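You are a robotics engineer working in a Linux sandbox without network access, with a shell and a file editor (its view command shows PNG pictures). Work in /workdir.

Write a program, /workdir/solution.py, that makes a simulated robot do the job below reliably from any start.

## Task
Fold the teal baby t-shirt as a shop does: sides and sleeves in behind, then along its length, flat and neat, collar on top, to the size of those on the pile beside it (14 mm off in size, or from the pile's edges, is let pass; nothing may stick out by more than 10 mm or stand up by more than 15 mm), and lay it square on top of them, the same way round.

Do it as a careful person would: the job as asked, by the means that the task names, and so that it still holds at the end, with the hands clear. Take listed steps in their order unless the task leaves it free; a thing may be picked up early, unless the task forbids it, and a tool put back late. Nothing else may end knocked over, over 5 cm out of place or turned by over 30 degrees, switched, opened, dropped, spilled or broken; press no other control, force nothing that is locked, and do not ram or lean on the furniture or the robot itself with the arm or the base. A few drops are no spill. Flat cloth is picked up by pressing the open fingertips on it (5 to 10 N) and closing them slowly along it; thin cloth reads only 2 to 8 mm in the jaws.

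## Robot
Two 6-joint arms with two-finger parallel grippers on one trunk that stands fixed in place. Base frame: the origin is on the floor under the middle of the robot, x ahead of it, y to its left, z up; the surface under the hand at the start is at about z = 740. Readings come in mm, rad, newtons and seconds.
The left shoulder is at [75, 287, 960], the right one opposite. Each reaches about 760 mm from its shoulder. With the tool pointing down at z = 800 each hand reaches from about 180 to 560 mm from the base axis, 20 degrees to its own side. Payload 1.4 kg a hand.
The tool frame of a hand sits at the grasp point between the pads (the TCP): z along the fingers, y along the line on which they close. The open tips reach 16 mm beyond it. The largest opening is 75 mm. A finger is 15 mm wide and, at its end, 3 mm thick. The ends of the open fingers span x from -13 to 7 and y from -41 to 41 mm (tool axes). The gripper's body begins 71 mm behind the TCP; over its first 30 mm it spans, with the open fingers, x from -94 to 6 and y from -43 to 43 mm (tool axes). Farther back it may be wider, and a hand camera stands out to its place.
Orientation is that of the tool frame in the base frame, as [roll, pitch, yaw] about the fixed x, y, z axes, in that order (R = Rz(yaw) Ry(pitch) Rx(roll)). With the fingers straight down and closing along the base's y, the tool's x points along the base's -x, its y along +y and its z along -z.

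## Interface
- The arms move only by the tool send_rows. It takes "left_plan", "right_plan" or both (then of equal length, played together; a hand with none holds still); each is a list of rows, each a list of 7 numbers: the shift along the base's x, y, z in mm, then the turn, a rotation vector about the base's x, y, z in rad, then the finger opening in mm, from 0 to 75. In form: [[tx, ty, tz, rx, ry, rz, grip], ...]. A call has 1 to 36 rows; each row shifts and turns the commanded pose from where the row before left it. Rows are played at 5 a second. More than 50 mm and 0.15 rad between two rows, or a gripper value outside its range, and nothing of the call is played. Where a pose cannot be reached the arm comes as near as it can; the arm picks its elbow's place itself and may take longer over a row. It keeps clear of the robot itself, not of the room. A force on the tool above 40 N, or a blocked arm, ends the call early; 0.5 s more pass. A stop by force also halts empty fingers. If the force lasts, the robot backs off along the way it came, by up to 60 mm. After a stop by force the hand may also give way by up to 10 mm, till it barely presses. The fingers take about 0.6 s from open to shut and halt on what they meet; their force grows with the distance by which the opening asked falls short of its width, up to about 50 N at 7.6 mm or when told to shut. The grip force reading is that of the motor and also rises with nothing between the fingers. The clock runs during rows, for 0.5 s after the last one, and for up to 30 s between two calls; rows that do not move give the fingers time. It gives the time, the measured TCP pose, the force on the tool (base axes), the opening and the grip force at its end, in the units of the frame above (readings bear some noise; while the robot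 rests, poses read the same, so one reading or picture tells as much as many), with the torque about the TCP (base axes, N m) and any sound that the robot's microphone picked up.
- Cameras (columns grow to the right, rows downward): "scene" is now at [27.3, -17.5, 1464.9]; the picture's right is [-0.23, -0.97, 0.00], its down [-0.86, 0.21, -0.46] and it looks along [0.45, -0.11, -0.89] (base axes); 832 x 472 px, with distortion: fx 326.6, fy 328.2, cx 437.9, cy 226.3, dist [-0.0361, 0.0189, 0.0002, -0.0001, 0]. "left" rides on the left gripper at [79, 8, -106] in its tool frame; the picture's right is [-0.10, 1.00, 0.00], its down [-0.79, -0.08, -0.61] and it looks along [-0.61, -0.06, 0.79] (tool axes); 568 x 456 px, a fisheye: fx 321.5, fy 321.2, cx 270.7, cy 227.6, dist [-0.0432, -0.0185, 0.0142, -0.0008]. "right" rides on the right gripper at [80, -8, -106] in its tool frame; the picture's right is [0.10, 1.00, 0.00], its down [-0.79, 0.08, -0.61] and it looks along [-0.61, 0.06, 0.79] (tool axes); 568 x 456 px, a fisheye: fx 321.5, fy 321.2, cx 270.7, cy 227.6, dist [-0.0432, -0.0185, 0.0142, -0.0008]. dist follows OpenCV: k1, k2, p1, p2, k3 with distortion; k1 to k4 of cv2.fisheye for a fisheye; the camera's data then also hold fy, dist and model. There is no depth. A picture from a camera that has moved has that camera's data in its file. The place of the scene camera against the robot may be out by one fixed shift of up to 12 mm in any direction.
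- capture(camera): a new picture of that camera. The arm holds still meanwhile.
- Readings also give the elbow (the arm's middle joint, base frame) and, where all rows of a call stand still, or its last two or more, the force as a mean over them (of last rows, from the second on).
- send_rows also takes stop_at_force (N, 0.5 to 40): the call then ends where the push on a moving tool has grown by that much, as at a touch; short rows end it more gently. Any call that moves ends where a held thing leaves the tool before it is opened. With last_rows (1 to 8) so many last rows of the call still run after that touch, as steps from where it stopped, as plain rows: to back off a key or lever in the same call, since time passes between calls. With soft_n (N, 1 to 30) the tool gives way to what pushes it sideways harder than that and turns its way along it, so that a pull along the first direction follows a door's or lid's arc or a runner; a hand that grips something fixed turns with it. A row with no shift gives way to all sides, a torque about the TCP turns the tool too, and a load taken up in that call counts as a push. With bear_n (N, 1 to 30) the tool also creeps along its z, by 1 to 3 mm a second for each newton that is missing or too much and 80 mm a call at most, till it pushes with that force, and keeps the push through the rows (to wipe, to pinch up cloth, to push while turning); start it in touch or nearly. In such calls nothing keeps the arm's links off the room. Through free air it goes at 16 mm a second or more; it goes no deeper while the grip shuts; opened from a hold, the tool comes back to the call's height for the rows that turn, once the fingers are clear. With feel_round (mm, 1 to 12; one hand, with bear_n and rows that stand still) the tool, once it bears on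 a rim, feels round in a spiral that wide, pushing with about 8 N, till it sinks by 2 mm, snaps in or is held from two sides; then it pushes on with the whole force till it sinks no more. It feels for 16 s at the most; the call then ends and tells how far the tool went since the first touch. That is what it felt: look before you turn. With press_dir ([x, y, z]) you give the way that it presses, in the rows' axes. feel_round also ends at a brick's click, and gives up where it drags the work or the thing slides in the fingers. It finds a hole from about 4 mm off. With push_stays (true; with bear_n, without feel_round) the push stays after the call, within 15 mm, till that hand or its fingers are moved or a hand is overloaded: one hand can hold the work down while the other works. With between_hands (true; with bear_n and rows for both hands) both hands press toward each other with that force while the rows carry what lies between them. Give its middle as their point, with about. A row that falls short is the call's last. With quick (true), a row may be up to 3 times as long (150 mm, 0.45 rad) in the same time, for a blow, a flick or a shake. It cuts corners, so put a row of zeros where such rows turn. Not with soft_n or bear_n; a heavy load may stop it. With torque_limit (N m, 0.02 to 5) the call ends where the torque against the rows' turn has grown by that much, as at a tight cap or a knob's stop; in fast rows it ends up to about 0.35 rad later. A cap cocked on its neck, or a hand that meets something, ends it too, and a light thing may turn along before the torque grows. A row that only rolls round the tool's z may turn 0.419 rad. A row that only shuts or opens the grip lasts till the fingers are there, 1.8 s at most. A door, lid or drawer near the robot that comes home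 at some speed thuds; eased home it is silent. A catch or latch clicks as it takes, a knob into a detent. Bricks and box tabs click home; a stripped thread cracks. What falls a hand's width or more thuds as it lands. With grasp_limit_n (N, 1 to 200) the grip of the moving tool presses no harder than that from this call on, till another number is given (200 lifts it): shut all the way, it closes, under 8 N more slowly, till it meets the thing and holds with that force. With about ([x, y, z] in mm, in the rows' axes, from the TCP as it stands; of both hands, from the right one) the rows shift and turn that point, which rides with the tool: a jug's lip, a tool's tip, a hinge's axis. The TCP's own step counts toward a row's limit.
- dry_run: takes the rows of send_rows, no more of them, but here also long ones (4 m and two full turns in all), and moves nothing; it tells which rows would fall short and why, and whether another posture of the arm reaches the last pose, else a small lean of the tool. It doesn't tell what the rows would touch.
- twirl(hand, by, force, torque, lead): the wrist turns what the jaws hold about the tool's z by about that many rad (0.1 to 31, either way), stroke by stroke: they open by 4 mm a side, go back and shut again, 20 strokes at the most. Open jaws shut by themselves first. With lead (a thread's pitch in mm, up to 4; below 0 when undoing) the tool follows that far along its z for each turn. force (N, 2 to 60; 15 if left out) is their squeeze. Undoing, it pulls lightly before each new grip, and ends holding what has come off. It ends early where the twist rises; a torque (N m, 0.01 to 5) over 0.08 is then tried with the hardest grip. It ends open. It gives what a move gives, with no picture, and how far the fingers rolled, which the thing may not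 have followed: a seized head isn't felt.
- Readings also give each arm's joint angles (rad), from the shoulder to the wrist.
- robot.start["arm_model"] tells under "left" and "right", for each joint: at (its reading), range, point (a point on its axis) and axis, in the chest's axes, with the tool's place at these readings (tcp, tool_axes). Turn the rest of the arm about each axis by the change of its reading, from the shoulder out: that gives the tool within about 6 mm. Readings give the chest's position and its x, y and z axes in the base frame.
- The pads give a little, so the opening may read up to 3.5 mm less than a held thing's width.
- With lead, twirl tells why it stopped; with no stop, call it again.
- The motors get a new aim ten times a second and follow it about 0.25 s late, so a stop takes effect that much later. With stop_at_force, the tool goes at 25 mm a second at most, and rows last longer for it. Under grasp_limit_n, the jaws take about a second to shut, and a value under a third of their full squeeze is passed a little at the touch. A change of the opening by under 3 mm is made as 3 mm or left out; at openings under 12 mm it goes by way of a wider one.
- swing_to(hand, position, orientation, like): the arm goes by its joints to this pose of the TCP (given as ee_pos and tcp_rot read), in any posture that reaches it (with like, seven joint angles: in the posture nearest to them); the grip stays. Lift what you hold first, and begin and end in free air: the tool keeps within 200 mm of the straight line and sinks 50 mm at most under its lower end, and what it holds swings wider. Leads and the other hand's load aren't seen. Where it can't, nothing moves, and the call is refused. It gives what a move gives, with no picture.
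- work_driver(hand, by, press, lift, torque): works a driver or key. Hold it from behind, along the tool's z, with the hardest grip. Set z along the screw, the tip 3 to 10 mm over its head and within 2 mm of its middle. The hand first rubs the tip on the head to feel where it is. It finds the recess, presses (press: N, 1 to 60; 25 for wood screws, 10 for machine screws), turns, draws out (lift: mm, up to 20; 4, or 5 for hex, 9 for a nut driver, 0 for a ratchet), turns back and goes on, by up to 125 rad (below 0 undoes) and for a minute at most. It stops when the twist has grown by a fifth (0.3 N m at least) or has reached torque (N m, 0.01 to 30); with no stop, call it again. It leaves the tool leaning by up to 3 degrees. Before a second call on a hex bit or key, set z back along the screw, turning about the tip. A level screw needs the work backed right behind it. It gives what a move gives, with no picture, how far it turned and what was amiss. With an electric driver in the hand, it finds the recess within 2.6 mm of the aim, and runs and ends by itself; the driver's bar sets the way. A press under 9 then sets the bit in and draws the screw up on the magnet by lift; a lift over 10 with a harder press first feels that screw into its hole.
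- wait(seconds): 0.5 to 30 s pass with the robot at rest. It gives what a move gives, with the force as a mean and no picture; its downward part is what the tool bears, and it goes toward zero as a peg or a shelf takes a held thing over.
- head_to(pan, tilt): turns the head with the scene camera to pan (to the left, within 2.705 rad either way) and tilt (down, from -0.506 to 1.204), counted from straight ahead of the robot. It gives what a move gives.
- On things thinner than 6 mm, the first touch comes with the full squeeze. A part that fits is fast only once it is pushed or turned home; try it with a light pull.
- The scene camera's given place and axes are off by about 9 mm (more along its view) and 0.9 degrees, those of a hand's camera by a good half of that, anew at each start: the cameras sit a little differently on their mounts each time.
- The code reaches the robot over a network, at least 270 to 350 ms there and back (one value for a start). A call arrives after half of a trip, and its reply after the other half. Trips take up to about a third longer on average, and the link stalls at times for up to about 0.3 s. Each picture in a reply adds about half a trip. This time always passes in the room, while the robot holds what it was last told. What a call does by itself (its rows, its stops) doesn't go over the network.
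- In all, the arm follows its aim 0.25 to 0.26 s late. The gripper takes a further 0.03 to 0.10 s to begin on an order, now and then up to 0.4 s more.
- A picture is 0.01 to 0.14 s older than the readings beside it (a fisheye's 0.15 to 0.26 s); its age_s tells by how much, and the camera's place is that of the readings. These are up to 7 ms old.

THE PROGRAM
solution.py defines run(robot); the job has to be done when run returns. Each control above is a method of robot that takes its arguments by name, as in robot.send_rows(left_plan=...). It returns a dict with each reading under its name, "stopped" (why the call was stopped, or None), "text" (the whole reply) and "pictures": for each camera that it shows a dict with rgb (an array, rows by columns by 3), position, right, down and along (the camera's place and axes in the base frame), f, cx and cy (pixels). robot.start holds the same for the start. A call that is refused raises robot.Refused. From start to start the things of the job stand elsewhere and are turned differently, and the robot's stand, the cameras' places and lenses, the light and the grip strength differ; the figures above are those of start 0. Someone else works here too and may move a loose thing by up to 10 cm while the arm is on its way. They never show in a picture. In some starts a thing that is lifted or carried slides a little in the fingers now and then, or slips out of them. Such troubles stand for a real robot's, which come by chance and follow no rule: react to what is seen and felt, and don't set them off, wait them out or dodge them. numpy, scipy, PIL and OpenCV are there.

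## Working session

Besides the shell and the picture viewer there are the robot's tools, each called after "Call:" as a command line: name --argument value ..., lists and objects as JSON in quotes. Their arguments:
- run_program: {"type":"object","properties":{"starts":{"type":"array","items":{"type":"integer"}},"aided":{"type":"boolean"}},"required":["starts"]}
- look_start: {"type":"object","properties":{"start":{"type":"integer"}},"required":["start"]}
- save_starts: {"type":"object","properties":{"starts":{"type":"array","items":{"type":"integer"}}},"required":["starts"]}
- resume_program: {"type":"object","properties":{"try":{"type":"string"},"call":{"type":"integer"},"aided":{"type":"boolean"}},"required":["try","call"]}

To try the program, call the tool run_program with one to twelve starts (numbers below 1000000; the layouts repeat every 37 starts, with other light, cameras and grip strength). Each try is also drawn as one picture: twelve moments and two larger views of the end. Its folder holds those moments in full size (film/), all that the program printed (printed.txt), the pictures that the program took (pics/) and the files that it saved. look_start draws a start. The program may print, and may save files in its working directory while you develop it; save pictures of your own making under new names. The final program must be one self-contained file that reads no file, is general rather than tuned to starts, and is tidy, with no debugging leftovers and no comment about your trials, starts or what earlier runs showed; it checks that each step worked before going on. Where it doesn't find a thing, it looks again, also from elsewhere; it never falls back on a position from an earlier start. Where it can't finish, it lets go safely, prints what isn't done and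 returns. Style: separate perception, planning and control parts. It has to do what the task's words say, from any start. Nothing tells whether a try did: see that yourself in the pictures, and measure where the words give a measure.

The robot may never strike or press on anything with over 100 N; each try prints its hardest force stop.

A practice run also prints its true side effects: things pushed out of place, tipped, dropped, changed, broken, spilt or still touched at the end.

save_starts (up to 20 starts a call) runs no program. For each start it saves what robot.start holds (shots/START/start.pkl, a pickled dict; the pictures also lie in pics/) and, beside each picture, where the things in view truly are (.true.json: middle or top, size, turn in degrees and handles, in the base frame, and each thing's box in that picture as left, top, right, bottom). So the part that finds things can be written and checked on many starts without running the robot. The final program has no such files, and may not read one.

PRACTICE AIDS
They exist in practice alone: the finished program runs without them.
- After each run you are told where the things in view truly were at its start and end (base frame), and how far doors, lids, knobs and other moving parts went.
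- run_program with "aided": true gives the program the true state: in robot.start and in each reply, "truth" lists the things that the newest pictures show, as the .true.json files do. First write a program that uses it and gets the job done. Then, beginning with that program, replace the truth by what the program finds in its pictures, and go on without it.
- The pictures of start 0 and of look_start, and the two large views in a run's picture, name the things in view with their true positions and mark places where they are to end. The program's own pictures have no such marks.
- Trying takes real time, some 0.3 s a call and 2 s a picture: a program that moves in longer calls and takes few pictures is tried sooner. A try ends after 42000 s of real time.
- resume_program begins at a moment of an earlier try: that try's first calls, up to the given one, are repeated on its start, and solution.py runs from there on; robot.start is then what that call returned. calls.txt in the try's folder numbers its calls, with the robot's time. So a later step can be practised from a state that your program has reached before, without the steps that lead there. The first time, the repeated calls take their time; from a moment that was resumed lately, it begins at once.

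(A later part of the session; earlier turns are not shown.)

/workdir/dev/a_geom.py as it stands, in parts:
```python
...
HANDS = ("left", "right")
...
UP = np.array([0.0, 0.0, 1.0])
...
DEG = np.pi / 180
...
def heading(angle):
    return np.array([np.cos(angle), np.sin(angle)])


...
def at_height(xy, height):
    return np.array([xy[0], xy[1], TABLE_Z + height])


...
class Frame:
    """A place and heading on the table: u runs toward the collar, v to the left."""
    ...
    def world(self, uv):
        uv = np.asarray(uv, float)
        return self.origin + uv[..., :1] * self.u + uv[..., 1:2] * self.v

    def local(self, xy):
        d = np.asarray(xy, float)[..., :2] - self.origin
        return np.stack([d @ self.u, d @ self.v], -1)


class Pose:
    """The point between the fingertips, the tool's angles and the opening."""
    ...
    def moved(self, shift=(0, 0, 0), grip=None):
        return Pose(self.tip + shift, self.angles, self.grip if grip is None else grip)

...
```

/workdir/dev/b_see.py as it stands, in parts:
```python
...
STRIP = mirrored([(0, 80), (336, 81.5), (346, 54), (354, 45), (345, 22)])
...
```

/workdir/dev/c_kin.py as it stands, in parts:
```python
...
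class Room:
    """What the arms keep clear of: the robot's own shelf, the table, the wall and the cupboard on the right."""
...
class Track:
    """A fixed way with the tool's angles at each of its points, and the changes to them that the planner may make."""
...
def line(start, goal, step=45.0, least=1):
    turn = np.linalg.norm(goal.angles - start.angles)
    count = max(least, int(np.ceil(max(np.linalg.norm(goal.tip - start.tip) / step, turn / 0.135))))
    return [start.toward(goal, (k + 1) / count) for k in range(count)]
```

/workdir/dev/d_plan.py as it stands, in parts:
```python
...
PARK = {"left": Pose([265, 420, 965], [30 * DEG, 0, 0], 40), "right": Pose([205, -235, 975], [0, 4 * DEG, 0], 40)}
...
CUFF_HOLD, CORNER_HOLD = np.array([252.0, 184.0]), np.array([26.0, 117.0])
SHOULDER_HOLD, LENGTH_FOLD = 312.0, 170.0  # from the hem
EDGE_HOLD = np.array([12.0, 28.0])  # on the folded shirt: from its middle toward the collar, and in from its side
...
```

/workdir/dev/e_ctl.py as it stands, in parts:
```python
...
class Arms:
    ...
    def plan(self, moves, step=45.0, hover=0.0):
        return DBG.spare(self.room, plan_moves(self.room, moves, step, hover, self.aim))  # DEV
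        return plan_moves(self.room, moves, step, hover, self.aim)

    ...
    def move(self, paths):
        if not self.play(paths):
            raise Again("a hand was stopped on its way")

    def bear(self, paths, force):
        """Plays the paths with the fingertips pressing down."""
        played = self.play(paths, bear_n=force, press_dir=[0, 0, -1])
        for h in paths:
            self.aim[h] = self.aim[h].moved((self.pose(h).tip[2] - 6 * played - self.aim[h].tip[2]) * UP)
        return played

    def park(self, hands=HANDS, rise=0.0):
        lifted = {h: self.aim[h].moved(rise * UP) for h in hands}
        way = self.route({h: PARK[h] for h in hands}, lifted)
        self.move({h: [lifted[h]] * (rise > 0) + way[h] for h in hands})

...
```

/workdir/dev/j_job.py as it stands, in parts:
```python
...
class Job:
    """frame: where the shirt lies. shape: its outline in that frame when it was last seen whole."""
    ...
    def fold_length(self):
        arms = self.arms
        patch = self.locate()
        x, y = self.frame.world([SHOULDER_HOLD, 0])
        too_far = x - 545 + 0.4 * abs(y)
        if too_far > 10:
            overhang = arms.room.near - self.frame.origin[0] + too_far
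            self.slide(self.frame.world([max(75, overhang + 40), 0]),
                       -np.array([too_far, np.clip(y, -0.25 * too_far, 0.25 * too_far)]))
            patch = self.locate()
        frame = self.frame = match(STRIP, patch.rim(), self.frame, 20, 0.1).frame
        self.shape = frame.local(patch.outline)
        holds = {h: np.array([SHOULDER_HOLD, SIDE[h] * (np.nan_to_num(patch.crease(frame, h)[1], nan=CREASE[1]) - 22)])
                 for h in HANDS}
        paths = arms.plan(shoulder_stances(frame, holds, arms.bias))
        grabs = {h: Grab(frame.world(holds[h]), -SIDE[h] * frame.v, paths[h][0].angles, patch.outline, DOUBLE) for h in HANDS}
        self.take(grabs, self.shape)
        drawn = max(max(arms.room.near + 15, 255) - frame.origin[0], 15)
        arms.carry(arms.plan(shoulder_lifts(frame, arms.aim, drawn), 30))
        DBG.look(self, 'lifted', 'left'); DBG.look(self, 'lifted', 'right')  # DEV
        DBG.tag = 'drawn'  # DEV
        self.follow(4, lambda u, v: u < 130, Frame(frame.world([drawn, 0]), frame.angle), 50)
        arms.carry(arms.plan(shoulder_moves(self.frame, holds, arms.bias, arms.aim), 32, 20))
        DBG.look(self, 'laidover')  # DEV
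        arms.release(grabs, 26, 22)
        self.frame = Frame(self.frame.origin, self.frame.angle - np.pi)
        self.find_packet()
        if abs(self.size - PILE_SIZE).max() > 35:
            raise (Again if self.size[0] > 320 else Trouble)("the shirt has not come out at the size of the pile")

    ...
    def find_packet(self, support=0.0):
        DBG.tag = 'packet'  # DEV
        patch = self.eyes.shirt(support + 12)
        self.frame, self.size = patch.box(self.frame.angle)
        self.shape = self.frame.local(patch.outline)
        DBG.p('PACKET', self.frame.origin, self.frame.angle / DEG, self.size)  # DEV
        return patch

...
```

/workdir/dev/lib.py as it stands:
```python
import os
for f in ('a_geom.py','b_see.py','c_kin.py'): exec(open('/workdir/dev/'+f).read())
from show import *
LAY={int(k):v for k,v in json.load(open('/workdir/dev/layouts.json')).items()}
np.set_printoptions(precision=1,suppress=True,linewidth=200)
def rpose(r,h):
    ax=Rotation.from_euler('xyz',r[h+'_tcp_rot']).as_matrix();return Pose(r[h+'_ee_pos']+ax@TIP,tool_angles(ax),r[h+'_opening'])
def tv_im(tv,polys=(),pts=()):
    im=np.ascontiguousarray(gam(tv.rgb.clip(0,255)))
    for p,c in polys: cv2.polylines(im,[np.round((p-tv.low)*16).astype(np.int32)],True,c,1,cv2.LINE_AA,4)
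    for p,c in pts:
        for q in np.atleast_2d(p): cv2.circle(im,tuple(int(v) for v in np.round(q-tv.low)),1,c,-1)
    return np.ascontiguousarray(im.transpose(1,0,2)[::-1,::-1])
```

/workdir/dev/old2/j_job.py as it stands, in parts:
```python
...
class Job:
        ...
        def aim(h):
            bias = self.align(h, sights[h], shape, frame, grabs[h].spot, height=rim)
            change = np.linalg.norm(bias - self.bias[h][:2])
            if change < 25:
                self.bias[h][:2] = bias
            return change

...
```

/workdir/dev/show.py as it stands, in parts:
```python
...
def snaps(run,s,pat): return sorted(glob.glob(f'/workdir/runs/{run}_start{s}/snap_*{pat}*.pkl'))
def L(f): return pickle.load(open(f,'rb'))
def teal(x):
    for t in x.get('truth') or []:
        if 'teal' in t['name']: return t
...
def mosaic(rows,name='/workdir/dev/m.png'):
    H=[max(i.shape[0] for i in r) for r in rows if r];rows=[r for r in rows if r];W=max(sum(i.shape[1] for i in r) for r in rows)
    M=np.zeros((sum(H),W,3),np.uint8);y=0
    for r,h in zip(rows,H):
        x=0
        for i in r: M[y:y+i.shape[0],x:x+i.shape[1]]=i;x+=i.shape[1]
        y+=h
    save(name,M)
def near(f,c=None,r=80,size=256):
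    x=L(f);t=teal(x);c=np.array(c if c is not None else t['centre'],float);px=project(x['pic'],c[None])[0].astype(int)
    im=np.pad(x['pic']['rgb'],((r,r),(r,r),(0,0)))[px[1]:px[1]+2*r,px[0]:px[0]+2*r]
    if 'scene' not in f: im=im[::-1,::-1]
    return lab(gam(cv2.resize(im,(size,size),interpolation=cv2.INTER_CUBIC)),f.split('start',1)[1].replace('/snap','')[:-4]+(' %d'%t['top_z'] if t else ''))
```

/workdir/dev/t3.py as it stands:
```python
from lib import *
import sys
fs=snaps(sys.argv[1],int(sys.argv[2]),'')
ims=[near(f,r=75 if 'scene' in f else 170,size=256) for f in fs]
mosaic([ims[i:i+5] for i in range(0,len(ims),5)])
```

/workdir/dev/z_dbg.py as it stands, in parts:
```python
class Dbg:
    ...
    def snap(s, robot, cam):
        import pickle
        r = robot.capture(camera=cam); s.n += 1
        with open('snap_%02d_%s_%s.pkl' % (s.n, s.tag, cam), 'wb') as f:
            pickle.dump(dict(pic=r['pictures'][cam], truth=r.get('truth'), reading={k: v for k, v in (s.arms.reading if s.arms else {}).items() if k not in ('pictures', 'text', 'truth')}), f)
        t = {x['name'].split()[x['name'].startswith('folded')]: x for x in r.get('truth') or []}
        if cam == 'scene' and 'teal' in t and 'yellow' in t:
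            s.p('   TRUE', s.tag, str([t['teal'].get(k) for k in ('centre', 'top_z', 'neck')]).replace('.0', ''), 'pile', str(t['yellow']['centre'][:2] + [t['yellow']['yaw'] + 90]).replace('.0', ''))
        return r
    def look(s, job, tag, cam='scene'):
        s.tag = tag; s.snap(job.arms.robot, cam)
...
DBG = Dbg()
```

Call:
resume_program --try "020_start0" --call 36 --aided true

```text
start 0: the program ran to its end; ended at 222 s after 74 calls; force stops 0; side effects: none; picture: runs/023_start0/film.png
truly, at the start (base frame, mm): teal baby t-shirt middle [453.0, -36.0, 742.0], its own corners (two of the hem, then the upper outer ends) [[268.0, -168.0, 742.0], [273.0, 101.0, 745.0], [544.0, 171.0, 743.0], [537.0, -247.0, 743.0]], the middle of its top edge [613.0, -39.0, 742.0], 100% lying open; larder left door middle [398.0, -525.0, 998.0], turned to 0.0 degrees (shut 0.0, open 98.0); folded yellow baby t-shirt middle [490.0, 307.0, 770.0], turned -97.0 degrees; folded white baby t-shirt middle [487.0, 304.0, 750.0], turned -100.0 degrees
truly, at the end (base frame, mm): teal baby t-shirt middle [481.0, 295.0, 791.0], its own corners (two of the hem, then the upper outer ends) [[567.0, 325.0, 789.0], [552.0, 250.0, 791.0], [472.0, 260.0, 785.0], [491.0, 347.0, 790.0]], the middle of its top edge [563.0, 290.0, 787.0], 29% lying open; folded yellow baby t-shirt middle [490.0, 307.0, 770.0], turned -97.0 degrees; folded white baby t-shirt middle [487.0, 304.0, 750.0], turned -100.0 degrees; larder left door middle [398.0, -525.0, 998.0], turned to 0.0 degrees (shut 0.0, open 98.0)
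truly, parts that move: larder left door turns from 0 (shut) to 98 (open) degrees: 0 at the start, 0 to 0 on the way, 0 at the end
failed Trouble("it lies on the pile, but is 17 mm off the pile's size or edges")
```

```bash
cd /workdir/runs/023_start0; grep -vE "^ t" log.txt | cut -c1-150; cd ../../dev; python3 t3.py 023 0
```

```text
   TRUE locate [[442, -36, 746], 763, [600, -42, 742]] pile [490, 307, -7]
locate [-10.9   1.8] -2.0 89
   TRUE locate [[406, -27, 746], 763, [564, -37, 742]] pile [490, 307, -7]
locate [1.9 4.6] -3.6 100
   align left [ 0.1 -0.2] turn 1.0 share 100 scale 104 z 1.0
   align right [5.9 1. ] turn 2.9 share 100 scale 103 z 1.0
   align left [-1.3  1.5] turn 1.2 share 100 scale 104 z 2.4
   align right [ 5.  -0.2] turn 2.8 share 100 scale 104 z 1.9
PINCH left 0 4.4 yaw -32 lean 22 open 46.0
PINCH right 0 4.0 yaw 26 lean 18 open 46.0
   TRUE drawn [[425, -29, 781], 873, [549, -36, 856]] pile [490, 307, -7]
follow drawn [33.8 -0.3] 0.2 100
   TRUE laidover [[347, -25, 754], 777, [270, -23, 746]] pile [490, 307, -7]
   TRUE packet [[348, -25, 754], 776, [270, -23, 746]] pile [490, 307, -7]
PACKET [337.  -27.3] -181.7 [176.3 169.4]
   TRUE pile [[348, -25, 754], 776, [270, -23, 746]] pile [490, 307, -7]
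   TRUE packet [[348, -25, 754], 776, [270, -23, 746]] pile [490, 307, -7]
PACKET [335.5 -27. ] -180.1 [176. 169.]
   TRUE packet [[396, 20, 753], 774, [467, -16, 746]] pile [490, 307, -7]
PACKET [398.9  20.3] -30.4 [174.7 174.5]
   TRUE packet [[416, 18, 752], 773, [496, 12, 746]] pile [490, 307, -7]
PACKET [417.8  18.4] -6.5 [175.6 170.1]
   TRUE packet [[416, 18, 752], 773, [496, 12, 746]] pile [490, 307, -7]
PACKET [417.8  18.4] -6.4 [175.5 169.9]
   align left [ 2.3 -6.2] turn -4.3 share 87 scale 101 z 2.6
   align right [ 25.4 -58.3] turn 7.2 share 16 scale 104 z 2.0
   align left [ 52.8 -13.5] turn 0.8 share 26 scale 96 z 0.6
   align right [ 26.7 -59.1] turn 7.2 share 15 scale 104 z 0.5
PINCH left 0 6.4 yaw 11 lean 0 open 54.0
PINCH right 0 6.6 yaw -18 lean 0 open 53.0
   TRUE scooped [[420, 19, 751], 771, [502, 13, 747]] pile [490, 307, -7]
   TRUE air [[447, 134, 815], 849, [527, 130, 799]] pile [490, 307, -7]
   TRUE laid [[489, 302, 793], 819, [571, 296, 788]] pile [490, 307, -7]
LAID [7.9 2.2] 4.2 [173.1 166.2]
   TRUE laid [[482, 299, 793], 820, [564, 293, 787]] pile [490, 307, -7]
LAID [ 1.2 -1.7] 4.2 [171.5 166.2]
   TRUE packet [[481, 295, 793], 817, [563, 290, 787]] pile [490, 307, -7]
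PACKET [484.9 299.2] -5.0 [172.1 178.4]
   TRUE packet [[481, 295, 793], 817, [563, 290, 787]] pile [490, 307, -7]
PACKET [484.8 298.9] -5.0 [172.1 179.1]
RESULT [ 1.1 -9.3] 2.4 [172.1 179.1]
   TRUE pat [[481, 295, 792], 814, [563, 290, 787]] pile [490, 307, -7]
   TRUE pat [[481, 295, 792], 813, [563, 290, 787]] pile [490, 307, -7]
   TRUE pat [[481, 295, 792], 813, [563, 290, 787]] pile [490, 307, -7]
   TRUE pat [[481, 295, 791], 812, [563, 290, 787]] pile [490, 307, -7]
   TRUE packet [[481, 295, 791], 812, [563, 290, 787]] pile [490, 307, -7]
PACKET [483.8 298.2] -5.0 [172.3 179.5]
FINAL [  0.2 -10.1] 2.4 [172.3 179.5] off 16.9
Traceback (most recent call last):
  File "solution.py", line 1201, in run
    job.frame = job.pile; job.find_packet(PILE_TOP); job.finish()
                                                     ~~~~~~~~~~^^
  File "solution.py", line 1176, in finish
    raise Trouble(f"it lies on the pile, but is {off:.0f} mm off the pile's size or edges")
<run_path>.Trouble: it lies on the pile, but is 17 mm off the pile's size or edges
```

View /workdir/dev/m.png

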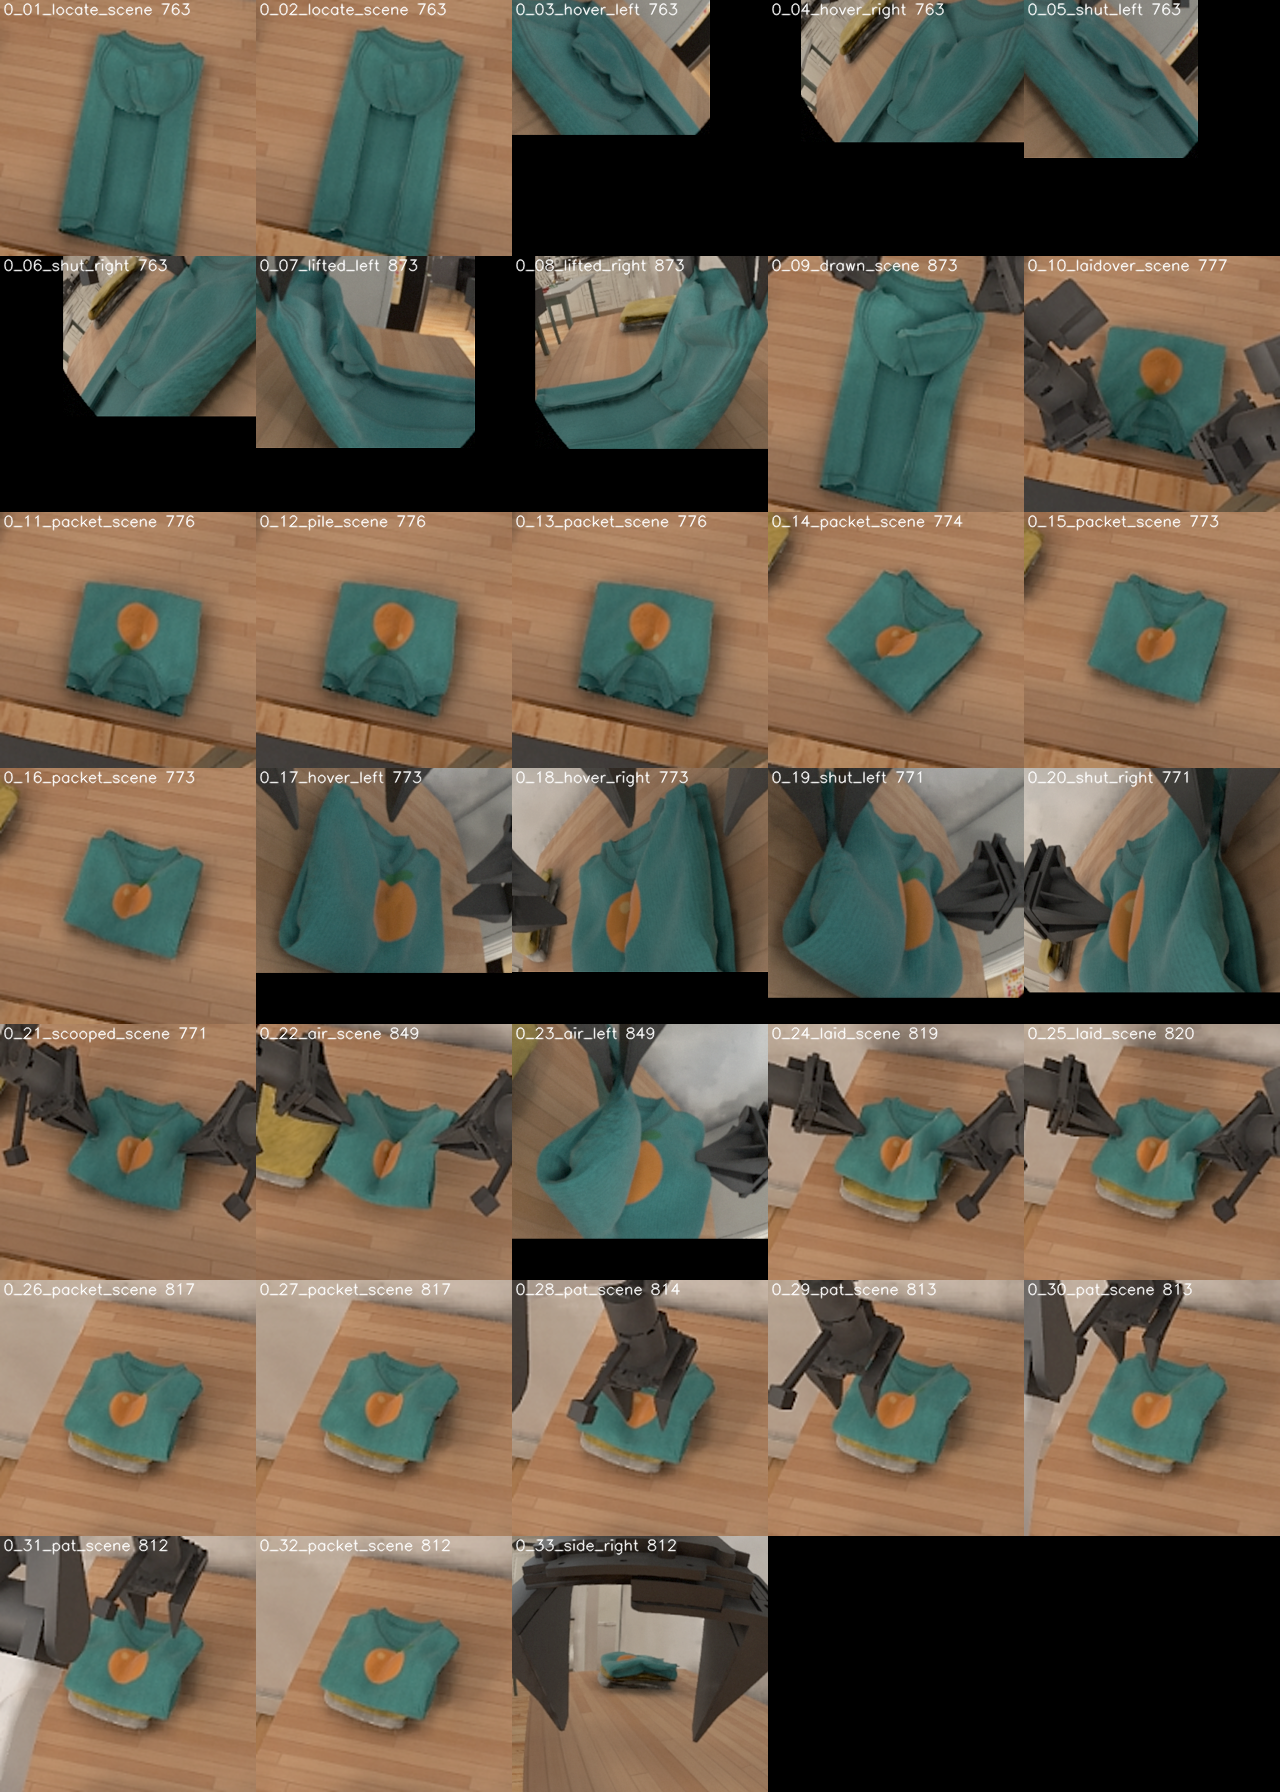

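```bash
cd /workdir/dev; cat > t4.py <<'E'
from lib import *
fs=snaps('023',0,'scene')
x=L(fs[-1]);print(teal(x));print([t for t in x['truth'] if 'yellow' in t['name']])
for f in fs[4:]:
    x=L(f);t=teal(x);c=np.array(t['corners'])[:,:2]
    print(f[-24:-10],np.round(c).astype(int).tolist(),np.round([np.linalg.norm(c[i]-c[i-1]) for i in range(4)]),t['top_z'],t.get('size'))
ims=[near(f,r=55,size=440) for f in (fs[4],fs[8],fs[-1])]
mosaic([ims,[cv2.resize(np.array(__import__('PIL.Image').Image.open(f).convert('RGB')),None,fx=.8,fy=.8) for f in sorted(glob.glob('/workdir/runs/023_start0/film/*'))[-1:]]+[near(snaps('023',0,'side')[0],r=55,size=440)]])
E
python3 t4.py; ls /workdir/runs/023_start0/film; grep -E "^ t" /workdir/runs/023_start0/log.txt | sed -n '13,40p' | cut -c1-170
```

```text
{'name': 'teal baby t-shirt', 'centre': [481.0, 295.0, 791.0], 'corners': [[543.0, 204.0, 778.0], [578.0, 363.0, 784.0], [419.0, 383.0, 787.0], [401.0, 221.0, 779.0]], 'top_z': 812.0, 'own_corners': [[567.0, 325.0, 789.0], [552.0, 250.0, 791.0], [472.0, 260.0, 785.0], [491.0, 347.0, 790.0]], 'lies_open': 0.29, 'neck': [563.0, 290.0, 787.0]}
[{'name': 'folded yellow baby t-shirt', 'centre': [490.0, 307.0, 770.0], 'size': [163.0, 178.0, 20.0], 'yaw': -97.0, 'tilt': 0, 'foot_top_z': [760.0, 780.0]}]
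snap_11_packet [[255, -100], [422, -109], [422, 56], [262, 54]] [154. 167. 165. 160.] 776.0 None
0/snap_12_pile [[255, -100], [422, -109], [422, 56], [262, 54]] [154. 167. 165. 160.] 776.0 None
snap_13_packet [[255, -100], [422, -109], [422, 56], [262, 54]] [154. 167. 165. 160.] 776.0 None
snap_14_packet [[426, -92], [514, 36], [372, 126], [290, -8]] [160. 155. 168. 157.] 774.0 None
snap_15_packet [[489, -74], [518, 77], [353, 108], [332, -52]] [159. 154. 168. 161.] 773.0 None
snap_16_packet [[489, -74], [518, 77], [353, 108], [332, -52]] [159. 154. 168. 161.] 773.0 None
nap_21_scooped [[486, -73], [516, 81], [363, 108], [340, -54]] [147. 157. 155. 164.] 771.0 None
t0/snap_22_air [[515, 49], [542, 196], [393, 218], [370, 62]] [146. 149. 151. 158.] 849.0 None
0/snap_24_laid [[550, 217], [586, 366], [431, 388], [414, 226]] [136. 153. 157. 163.] 819.0 None
0/snap_25_laid [[542, 213], [578, 365], [424, 384], [408, 222]] [134. 156. 155. 163.] 820.0 None
snap_26_packet [[541, 205], [578, 363], [422, 383], [403, 220]] [139. 162. 157. 164.] 817.0 None
snap_27_packet [[541, 205], [578, 363], [422, 383], [403, 220]] [139. 162. 157. 164.] 817.0 None
t0/snap_28_pat [[542, 205], [578, 363], [421, 383], [401, 222]] [142. 162. 158. 162.] 814.0 None
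t0/snap_29_pat [[542, 205], [578, 363], [419, 383], [401, 222]] [142. 162. 160. 162.] 813.0 None
t0/snap_30_pat [[542, 206], [578, 363], [419, 383], [401, 222]] [142. 161. 160. 162.] 813.0 None
t0/snap_31_pat [[543, 204], [578, 363], [419, 383], [401, 221]] [143. 163. 160. 163.] 812.0 None
snap_32_packet [[543, 204], [578, 363], [419, 383], [401, 221]] [143. 163. 160. 163.] 812.0 None
00_72s.png
01_86s.png
02_103s.png
03_112s.png
04_124s.png
05_139s.png
06_154s.png
07_173s.png
08_182s.png
09_189s.png
10_208s.png
11_222s.png
 t139.2 w705 n35 bear |l tip [423 19 743] err [-0.9 -3.4 -3.5] r[-1 0 -1] F [ 4 -2 8] op 71.9 
 t142.6 w748 n14 |l tip [264 420 966] err [-1.2 -0.4 0.9] r[ 0 -0 0] F [-4 -2 -2] op 40.0 
 t147.2 w776 n16 |l tip [396 22 756] err [-1.1 0.2 4.3] r[-0 -0 0] F [-0 -1 3] op 71.9 
 t150.1 w868 n11 bear |l tip [417 20 750] err [-7.3 1.2 3.8] r[ 0 1 -1] F [-7 4 6] op 71.9 
 t153.5 w905 n14 |l tip [264 421 966] err [-0.6 0.8 1.5] r[ 0 -0 0] F [-3 -2 -3] op 40.3 
 t158.4 w922 n14 |l tip [429 97 785] err [-1.5 1.2 0.6] r[ 0 -0 0] F [-2 1 2] op 54.3 |r tip [421 -61 786] err [-1.1 -1.7 2 ] r[-0 -0 0] F [ 0 -1 2] op 52.8 
 t160.9 w933 n4 |l tip [430 98 770] err [-1.1 2.2 0.6] r[ 0 -0 0] F [-0 0 2] op 54.3 |r tip [422 -61 770] err [ 0.3 -1.8 1.7] r[-0 0 0] F [-4 -1 2] op 52.8 
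 t164.7 w944 n21 stop |l tip [429 96 759] err [-1.4 0.6 18 ] r[-1 0 0] F [1 2 1] op 54.3 touch
 t168.1 w954 n21 stop |r tip [422 -61 758] err [-0.2 -1 18.5] r[0 0 0] F [2 0 2] op 52.8 touch
 t172.1 w1022 n16 bear |l tip [434 77 743] err [ 0.4 -3.3 1.9] r[-1 -0 -1] F [-4 3 7] op 6.4 |r tip [430 -41 744] err [3.3 3.2 3 ] r[ 1 -1 0] F [ 0 -1 4] op 6.6 
 t175.9 w1150 n8 |l tip [461 188 833] err [-1.2 1 -1.5] r[ 1 -0 -0] F [-5 -2 1] op 5.9 |r tip [456 79 836] err [ 0.6 -0.2 0.2] r[-1 -1 0] F [-5 -2 1] op 6.4 
 t179.3 w1244 n9 |l tip [501 365 791] err [-1.4 0.1 0.3] r[ 1 0 -1] F [-3 -2 2] op 5.9 |r tip [497 253 798] err [2.6 2.7 6.1] r[-0 -1 -0] F [-1 -0 3] op 6.4 
 t182.2 w1326 n7 |l tip [493 362 790] err [-1.8 -1.1 -0.3] r[ 1 0 -1] F [-5 -5 2] op 5.9 |r tip [489 250 798] err [2.6 1.5 6.8] r[ 0 -1 -1] F [2 2 2] op 6.4 
 t188.0 w1400 n22 |l tip [266 419 963] err [ 0.9 -1.1 -1.7] r[-0 -0 -1] F [4 2 1] op 40.0 |r tip [ 207 -234 976] err [1.9 1 0.8] r[-0 -1 0] F [2 1 2] op 40.3 
 t192.2 w1425 n11 |l tip [425 269 797] err [-0.8 -1.4 -0.1] r[-0 0 -0] F [-0 -0 3] op 49.9 
 t194.7 w1484 n9 bear |l tip [426 268 786] err [ 0.1 -1.9 -7 ] r[-0 0 -0] F [1 0 7] op 49.9 
 t195.9 w1511 n3 |l tip [424 269 830] err [-1.3 -1.1 0.4] r[ 0 0 -0] F [ 3 0 -2] op 49.9 
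 t198.2 w1530 n6 |l tip [430 339 801] err [-1.3 -0.7 3.5] r[ 0 0 -0] F [-2 0 3] op 49.9 
 t200.7 w1580 n9 bear |l tip [430 339 787] err [-1.2 -0.7 -5.8] r[ 0 0 -0] F [-3 -0 9] op 49.9 
 t201.9 w1600 n3 |l tip [429 339 833] err [-2.6 -0.7 1.8] r[ 0 0 -0] F [ 0 -0 -4] op 49.9 
 t204.4 w1612 n7 |l tip [520 332 802] err [-1.7 -0.6 4.3] r[ 0 0 -1] F [0 1 3] op 49.9 
 t206.9 w1666 n9 bear |l tip [518 333 785] err [-3.2 0.3 -7.3] r[ 0 0 -1] F [ 4 -0 8] op 49.9 
 t208.1 w1695 n3 |l tip [519 332 828] err [-2.8 0 -1.6] r[ 0 0 -1] F [ 2 -1 -2] op 49.9 
 t210.5 w1712 n6 |l tip [514 262 801] err [-1.6 -0.6 3.1] r[ 0 -0 -1] F [1 0 2] op 49.9 
 t212.9 w1776 n9 bear |l tip [512 261 786] err [-3.4 -1.1 -6.6] r[-0 0 -1] F [ 6 -1 8] op 49.9 
 t214.2 w1799 n3 |l tip [514 261 827] err [-1.2 -1 -2.9] r[-0 0 -1] F [-1 -1 -3] op 49.9 
 t217.3 w1807 n10 |l tip [266 420 966] err [ 0.7 -0.4 0.6] r[ 0 0 -0] F [3 2 0] op 40.0 
 t221.1 w1816 n12 |r tip [ 317 -108 830] err [-1 -0.9 0.2] r[-0 -1 -0] F [-3 -1 -1] op 75.0 
```

View /workdir/dev/m.png

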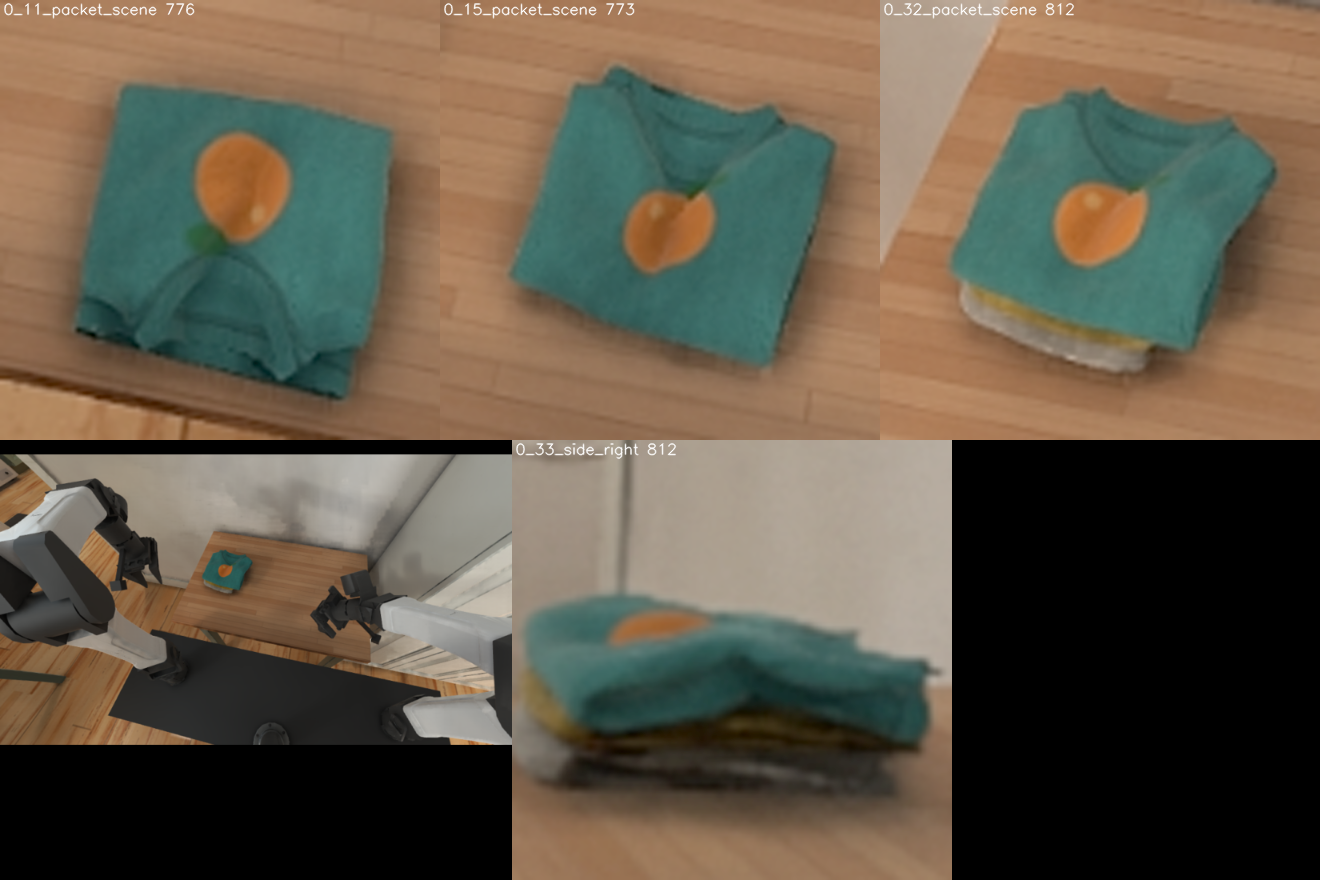

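```bash
cd /workdir/dev; python3 - <<'E'
def sub(f,a,b):
    s=open(f).read(); assert s.count(a)==1,(f,a,s.count(a)); open(f,'w').write(s.replace(a,b))
sub('d_plan.py','312.0, 170.0','312.0, 158.0')
sub('j_job.py',"max(arms.room.near + 15, 255)","max(arms.room.near + 45, 278)")
E
cat > x_turn.py <<'E'


def spin(job, goal, radius, over, back, force=4, hitch=0.0):
    arms, hand, K = job.arms, 'left', job.frame
    turn = (goal.angle - K.angle + np.pi) % (2 * np.pi) - np.pi
    if 'SENSE' in globals() and np.sign(turn) != SENSE: turn += SENSE * 2 * np.pi
    s = np.linspace(0, 1, 25)[:, None]; k = np.sign(turn); whole = turn + k * over * DEG
    d = goal.origin - K.origin; out = np.array([1.0, -0.3]) / 1.044; side = k * np.array([out[1], -out[0]])
    xy = K.origin + s * d + radius * ((1 - np.cos(2 * np.pi * s)) * out + np.sin(2 * np.pi * s) * side)
    way = [at_height(p, 4) + arms.bias[hand] for p in xy]
    angles = (-0.6 - whole / 2 + s * whole) * [1, 0, 0]
    path = arms.plan({hand: Track(way, angles, [(0.4, 0, 0), (0, 0.3, 0)], 72)}, 14, 40)[hand]
    DBG.p('spin', len(path), path[0].angles / DEG, path[-1].angles / DEG)
    route = arms.route({hand: path[0].moved(50 * UP)})[hand]
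    arms.move({hand: route + [path[0].moved(z * UP) for z in (30, 15, 5)]})
    end = Pose(path[-1].tip, path[-1].angles - [k * back * DEG, 0, 0], 72)
    arms.bear({hand: path[:1] * 5 + path[1:] + line(path[-1], end) + [end]}, force)
    DBG.look(job, 'spun', hand)
    arms.park([hand], 45)
    job.frame = goal; job.find_packet()
    t = DBG.last; c = np.array(t['corners'])[:, :2]; DBG.p('corners', job.frame.local(c).round().tolist())


def inspect(job, K, height=0):
    p = Pose(at_height(K.origin - 20 * K.u, 125 + height), [K.angle * .5, 12 * DEG, 0], 75)
    job.arms.move(job.arms.route({'left': p})); DBG.look(job, 'top', 'left')
E
python3 - <<'E'
s=open('/workdir/dev/z_dbg.py').read()
s=s.replace("        if cam == 'scene' and 'teal' in t and","        s.last = t.get('teal')\n        if cam == 'scene' and 'teal' in t and")
open('/workdir/dev/z_dbg.py','w').write(s)
E
cat > x_res.py <<'E'


def run(robot):
    job = Job(robot); job.arms.aim = {h: PARK[h].moved() for h in HANDS}
    job.eyes.shift = np.array([-12.6, 6.1, 2.8]); job.arms.room = Room(729, -305); job.shape = STRIP; job.frame = Frame((265, -33), -.04)
    try:
        job.fold_length(); DBG.p('corners', job.frame.local(np.array(DBG.last['corners'])[:, :2]).round().tolist())
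        spin(job, Frame((420, 17), -4 * DEG), 0, 26, 24); inspect(job, job.frame)
    except Exception as e:
        import traceback
        DBG.p(traceback.format_exc()); print('failed', repr(e))
E
./mk.sh a_geom.py b_see.py c_kin.py d_plan.py e_ctl.py z_dbg.py j_job.py x_turn.py x_res.py
cat > v.py <<'E'
from lib import *
import sys
ims=[]
for spec in sys.argv[2:]:
    run,s,pat=spec.split(':')
    for p in pat.split(','):
        for f in snaps(run,int(s),p): ims.append(near(f,r=55 if 'scene' in f or 'side' in f else 150,size=int(sys.argv[1])))
n=1400//int(sys.argv[1])
mosaic([ims[i:i+n] for i in range(0,len(ims),n)])
E
```

```text
built
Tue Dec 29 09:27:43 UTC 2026
```

Call:
resume_program --try "020_start0" --call 36 --aided true

```text
start 0: the program ran to its end; ended at 152 s after 33 calls; force stops 0; side effects: none; picture: runs/024_start0/film.png
truly, at the start (base frame, mm): teal baby t-shirt middle [453.0, -36.0, 742.0], its own corners (two of the hem, then the upper outer ends) [[268.0, -168.0, 742.0], [273.0, 101.0, 745.0], [544.0, 171.0, 743.0], [537.0, -247.0, 743.0]], the middle of its top edge [613.0, -39.0, 742.0], 100% lying open; larder left door middle [398.0, -525.0, 998.0], turned to 0.0 degrees (shut 0.0, open 98.0); folded yellow baby t-shirt middle [490.0, 307.0, 770.0], turned -97.0 degrees; folded white baby t-shirt middle [487.0, 304.0, 750.0], turned -100.0 degrees
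truly, at the end (base frame, mm): teal baby t-shirt middle [398.0, 34.0, 753.0], its own corners (two of the hem, then the upper outer ends) [[466.0, 56.0, 748.0], [447.0, -6.0, 748.0], [411.0, 10.0, 745.0], [417.0, 109.0, 751.0]], the middle of its top edge [485.0, 16.0, 753.0], 30% lying open; folded yellow baby t-shirt middle [490.0, 307.0, 770.0], turned -97.0 degrees; folded white baby t-shirt middle [487.0, 304.0, 750.0], turned -100.0 degrees; larder left door middle [398.0, -525.0, 998.0], turned to 0.0 degrees (shut 0.0, open 98.0)
truly, parts that move: larder left door turns from 0 (shut) to 98 (open) degrees: 0 at the start, 0 to 0 on the way, 0 at the end
```

```bash
cd /workdir/runs/024_start0; grep -vE "^ t|align" log.txt | cut -c1-150; tail -9 calls.txt | tr '\n' ';'; cd ../../dev; python3 v.py 340 024:0:packet,spun,top
```

```text
   TRUE locate [[442, -36, 746], 763, [600, -42, 742]] pile [490, 307, -7]
locate [-10.9   1.8] -2.0 89
   TRUE locate [[406, -26, 746], 763, [565, -36, 742]] pile [490, 307, -7]
locate [2.1 4.4] -3.3 100
PINCH left 0 2.4 yaw -32 lean 22 open 45.0
PINCH right 0 4.0 yaw 27 lean 18 open 46.0
   TRUE drawn [[442, -27, 781], 870, [570, -35, 852]] pile [490, 307, -7]
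follow drawn [50.5  2.9] 0.1 100
   TRUE laidover [[342, -20, 754], 779, [252, -21, 742]] pile [490, 307, -7]
   TRUE packet [[343, -20, 754], 778, [252, -21, 742]] pile [490, 307, -7]
PACKET [327.  -19.8] -177.3 [183.2 170.5]
corners [[59.0, 79.0], [-90.0, 86.0], [-93.0, -80.0], [68.0, -78.0]]
spin 31 [-134.    0.    0.] [65.3  0.   0. ]
   TRUE packet [[398, 34, 753], 778, [485, 16, 753]] pile [490, 307, -7]
PACKET [401.2  33.1] -13.2 [179.8 167.8]
corners [[86.0, -75.0], [72.0, 78.0], [-77.0, 82.0], [-81.0, -79.0]]
61 127.1 s capture;62 133.9 s send_rows;63 142.0 s send_rows;64 143.7 s send_rows;65 144.0 s capture;66 147.8 s send_rows;67 148.2 s capture;68 151.6 s send_rows;69 151.9 s capture;
```

View /workdir/dev/m.png

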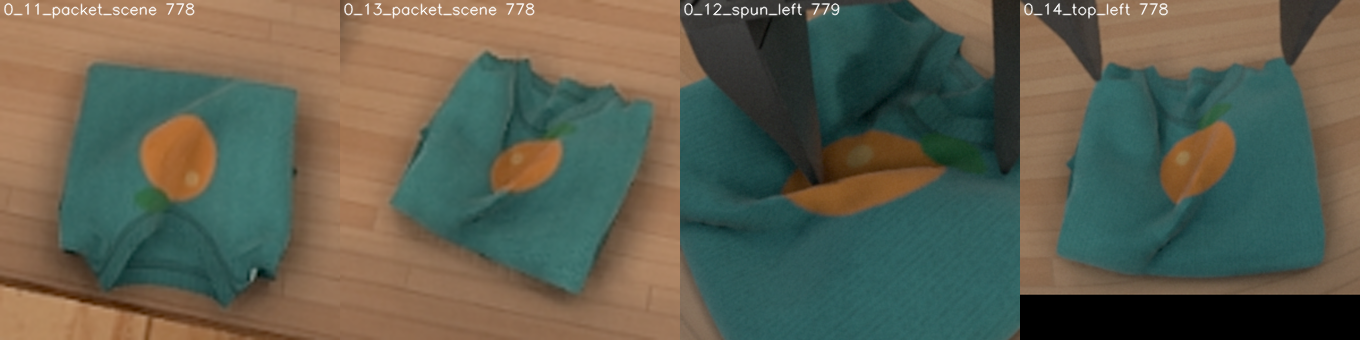

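```bash
cd /workdir/dev; python3 - <<'E'
s=open('x_turn.py').read()
s=s.replace("force=4, hitch=0.0)","force=4, hitch=0.0, loops=1)").replace("np.linspace(0, 1, 25)","np.linspace(0, 1, 49)").replace("2 * np.pi * s","2 * np.pi * loops * s")
s=s.replace("d = goal.origin - K.origin;","a = K.world([hitch, 0]); d = goal.world([hitch, 0]) - a;").replace("xy = K.origin + s * d","xy = a + s * d")
open('x_turn.py','w').write(s)
E
cat > x_res.py <<'E'


def run(robot):
    job = Job(robot); job.arms.aim = {h: PARK[h].moved() for h in HANDS}
    job.eyes.shift = np.array([-12.6, 6.1, 2.8]); job.arms.room = Room(729, -305); job.frame = Frame((327, -20), -np.pi)
    try:
        job.find_packet()
        spin(job, Frame((400, 17), -4 * DEG), 42, 6, 0, hitch=-22, loops=2); inspect(job, job.frame)
    except Exception as e:
        import traceback
        DBG.p(traceback.format_exc()); print('failed', repr(e))
E
./mk.sh a_geom.py b_see.py c_kin.py d_plan.py e_ctl.py z_dbg.py j_job.py x_turn.py x_res.py
```

```text
built
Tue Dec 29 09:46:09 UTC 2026
```

Call:
resume_program --try "024_start0" --call 61 --aided true

```text
start 0: the program ran to its end; ended at 156 s after 10 calls; force stops 0; side effects: none; picture: runs/025_start0/film.png
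truly, at the start (base frame, mm): teal baby t-shirt middle [453.0, -36.0, 742.0], its own corners (two of the hem, then the upper outer ends) [[268.0, -168.0, 742.0], [273.0, 101.0, 745.0], [544.0, 171.0, 743.0], [537.0, -247.0, 743.0]], the middle of its top edge [613.0, -39.0, 742.0], 100% lying open; larder left door middle [398.0, -525.0, 998.0], turned to 0.0 degrees (shut 0.0, open 98.0); folded yellow baby t-shirt middle [490.0, 307.0, 770.0], turned -97.0 degrees; folded white baby t-shirt middle [487.0, 304.0, 750.0], turned -100.0 degrees
truly, at the end (base frame, mm): teal baby t-shirt middle [389.0, 24.0, 752.0], its own corners (two of the hem, then the upper outer ends) [[456.0, 46.0, 749.0], [439.0, -20.0, 751.0], [402.0, -5.0, 745.0], [405.0, 98.0, 750.0]], the middle of its top edge [479.0, 5.0, 742.0], 30% lying open; folded yellow baby t-shirt middle [490.0, 307.0, 770.0], turned -97.0 degrees; folded white baby t-shirt middle [487.0, 304.0, 750.0], turned -100.0 degrees; larder left door middle [398.0, -525.0, 998.0], turned to 0.0 degrees (shut 0.0, open 98.0)
truly, parts that move: larder left door turns from 0 (shut) to 98 (open) degrees: 0 at the start, 0 to 0 on the way, 0 at the end
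```

```bash
cd /workdir/runs/025_start0; cat log.txt | cut -c1-150; cd ../../dev; cat > t3.py <<'E'
from lib import *
r1=[near(f,r=55 if 'scene' in f else 150,size=300) for f in snaps('025',0,'')[1:]]
r2=[hand(f,crop=(60,400,100,480),s=.85) for r in ('023','024') for f in snaps(r,0,'shut_left')[:1]+snaps(r,0,'lifted_left')]
mosaic([r1+[near(snaps('024',0,'drawn')[0],r=70,size=300)],r2])
E
python3 t3.py
```

```text
   TRUE packet [[343, -20, 754], 778, [252, -21, 742]] pile [490, 307, -7]
PACKET [326.9 -19.8] -177.3 [183.1 170.5]
spin 44 [-126.9    6.8    0. ] [52.4  6.8  0. ]
 t135.7 w574 n28 |l tip [349 -18 752] err [-0  0.4 2.1] r[ 0 -0 0] F [ 0 -0 4] op 72.2 
 t143.7 w796 n51 bear |l tip [442 -24 746] err [-7.1 -5.8 1.5] r[-2 1 -0] F [ 6 -7 7] op 71.7 
 t147.4 w896 n51 bear |l tip [382 21 745] err [ 4.2 2.8 -0 ] r[ 0 -1 -1] F [3 1 7] op 71.9 
 t151.3 w952 n14 |l tip [261 421 968] err [-4.3 1  2.7] r[ 0 -0 0] F [-4 -3 -2] op 39.6 
   TRUE packet [[389, 24, 752], 777, [479, 5, 742]] pile [490, 307, -7]
PACKET [393.4  22.1] -9.9 [187.7 167.8]
corners [[82.0, -75.0], [72.0, 73.0], [-82.0, 81.0], [-84.0, -79.0]]
 t155.1 w964 n12 |l tip [372 25 870] err [-1.8 -0.6 4.9] r[-0 0 -0] F [-6 5 -1] op 74.6 
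```

View /workdir/dev/m.png

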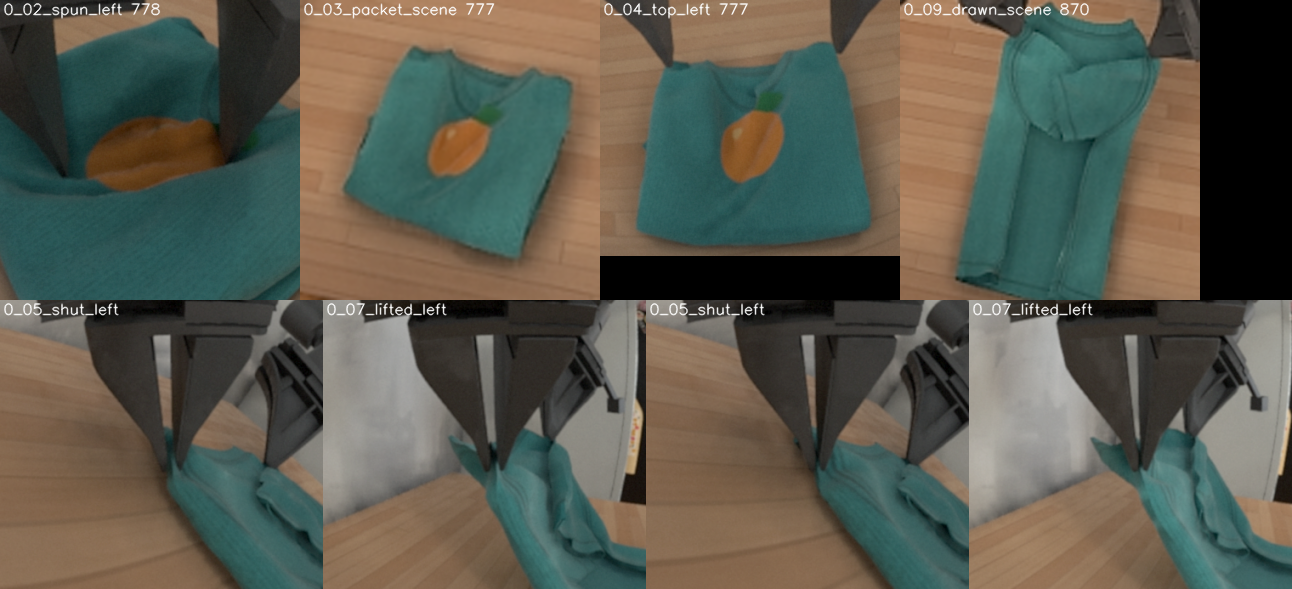

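```bash
cd /workdir/dev; tail -3 ../runs/025_start0/calls.txt; cat >> x_turn.py <<'E'


def pat(job, uv, yaw, opening, force, support=0, tilt=0.0):
    arms, hand = job.arms, 'left'
    pose = Pose(at_height(job.frame.world(uv), support + 12) + arms.bias[hand], [job.frame.angle + yaw * DEG, 0, tilt * DEG], opening)
    way = arms.route({hand: pose.moved(40 * UP)})[hand]
    arms.move({hand: way + [pose.moved(z * UP) for z in (20, 5)]})
    arms.bear({hand: [pose] * 6}, force)
    z = arms.pose(hand).tip[2]
    arms.move({hand: [arms.aim[hand].moved(z * UP) for z in (25, 50)]})
    DBG.p('PAT', uv, yaw, opening, force, tilt, 'z', z); DBG.look(job, 'pat')


def side(job, K, support=0):
    p = Pose(at_height(K.origin - 330 * heading(K.angle + 82 * DEG), 70 + support), [K.angle + 82 * DEG, 32 * DEG, 0], 75)
    p.tip[1] = max(p.tip[1], job.arms.room.right + 90)
    job.arms.move(job.arms.route({'right': p})); DBG.look(job, 'side', 'right')
E
cat > x_res.py <<'E'


def run(robot):
    job = Job(robot); job.arms.aim = {h: PARK[h].moved() for h in HANDS}
    job.eyes.shift = np.array([-12.6, 6.1, 2.8]); job.arms.room = Room(729, -305); job.frame = Frame((393, 22), -.17)
    try:
        job.find_packet(); side(job, job.frame)
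        for v in (41, -41): pat(job, (-50, v), 0, 41, 6)
        DBG.look(job, 'side', 'right')
        for v in (41, -41): pat(job, (-70, v), 0, 50, 6)
        DBG.look(job, 'side', 'right')
        for v in (28, -28): pat(job, (-70, v), 0, 30, 15)
        DBG.look(job, 'side', 'right')
        for v in (-75, -25, 25): pat(job, (-62, v), 0, 0, 12, tilt=-62)
        DBG.look(job, 'side', 'right')
        job.arms.park(); job.find_packet(); DBG.p('corners', job.frame.local(np.array(DBG.last['corners'])[:, :2]).round().tolist())
    except Exception as e:
        import traceback
        DBG.p(traceback.format_exc()); print('failed', repr(e))
E
./mk.sh a_geom.py b_see.py c_kin.py d_plan.py e_ctl.py z_dbg.py j_job.py x_turn.py x_res.py
```

```text
69 151.6 s capture
70 155.1 s send_rows
71 155.4 s capture
built
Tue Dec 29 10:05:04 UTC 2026
```

Call:
resume_program --try "025_start0" --call 68 --aided true

```text
start 0: the program ran to its end; ended at 215 s after 46 calls; force stops 0; side effects: none; picture: runs/026_start0/film.png
truly, at the start (base frame, mm): teal baby t-shirt middle [453.0, -36.0, 742.0], its own corners (two of the hem, then the upper outer ends) [[268.0, -168.0, 742.0], [273.0, 101.0, 745.0], [544.0, 171.0, 743.0], [537.0, -247.0, 743.0]], the middle of its top edge [613.0, -39.0, 742.0], 100% lying open; larder left door middle [398.0, -525.0, 998.0], turned to 0.0 degrees (shut 0.0, open 98.0); folded yellow baby t-shirt middle [490.0, 307.0, 770.0], turned -97.0 degrees; folded white baby t-shirt middle [487.0, 304.0, 750.0], turned -100.0 degrees
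truly, at the end (base frame, mm): teal baby t-shirt middle [387.0, 20.0, 751.0], its own corners (two of the hem, then the upper outer ends) [[459.0, 46.0, 749.0], [439.0, -24.0, 752.0], [402.0, -8.0, 745.0], [404.0, 95.0, 748.0]], the middle of its top edge [478.0, 5.0, 742.0], 31% lying open; folded yellow baby t-shirt middle [490.0, 307.0, 770.0], turned -97.0 degrees; folded white baby t-shirt middle [487.0, 304.0, 750.0], turned -100.0 degrees; larder left door middle [398.0, -525.0, 998.0], turned to 0.0 degrees (shut 0.0, open 98.0)
truly, parts that move: larder left door turns from 0 (shut) to 98 (open) degrees: 0 at the start, 0 to 0 on the way, 0 at the end
```

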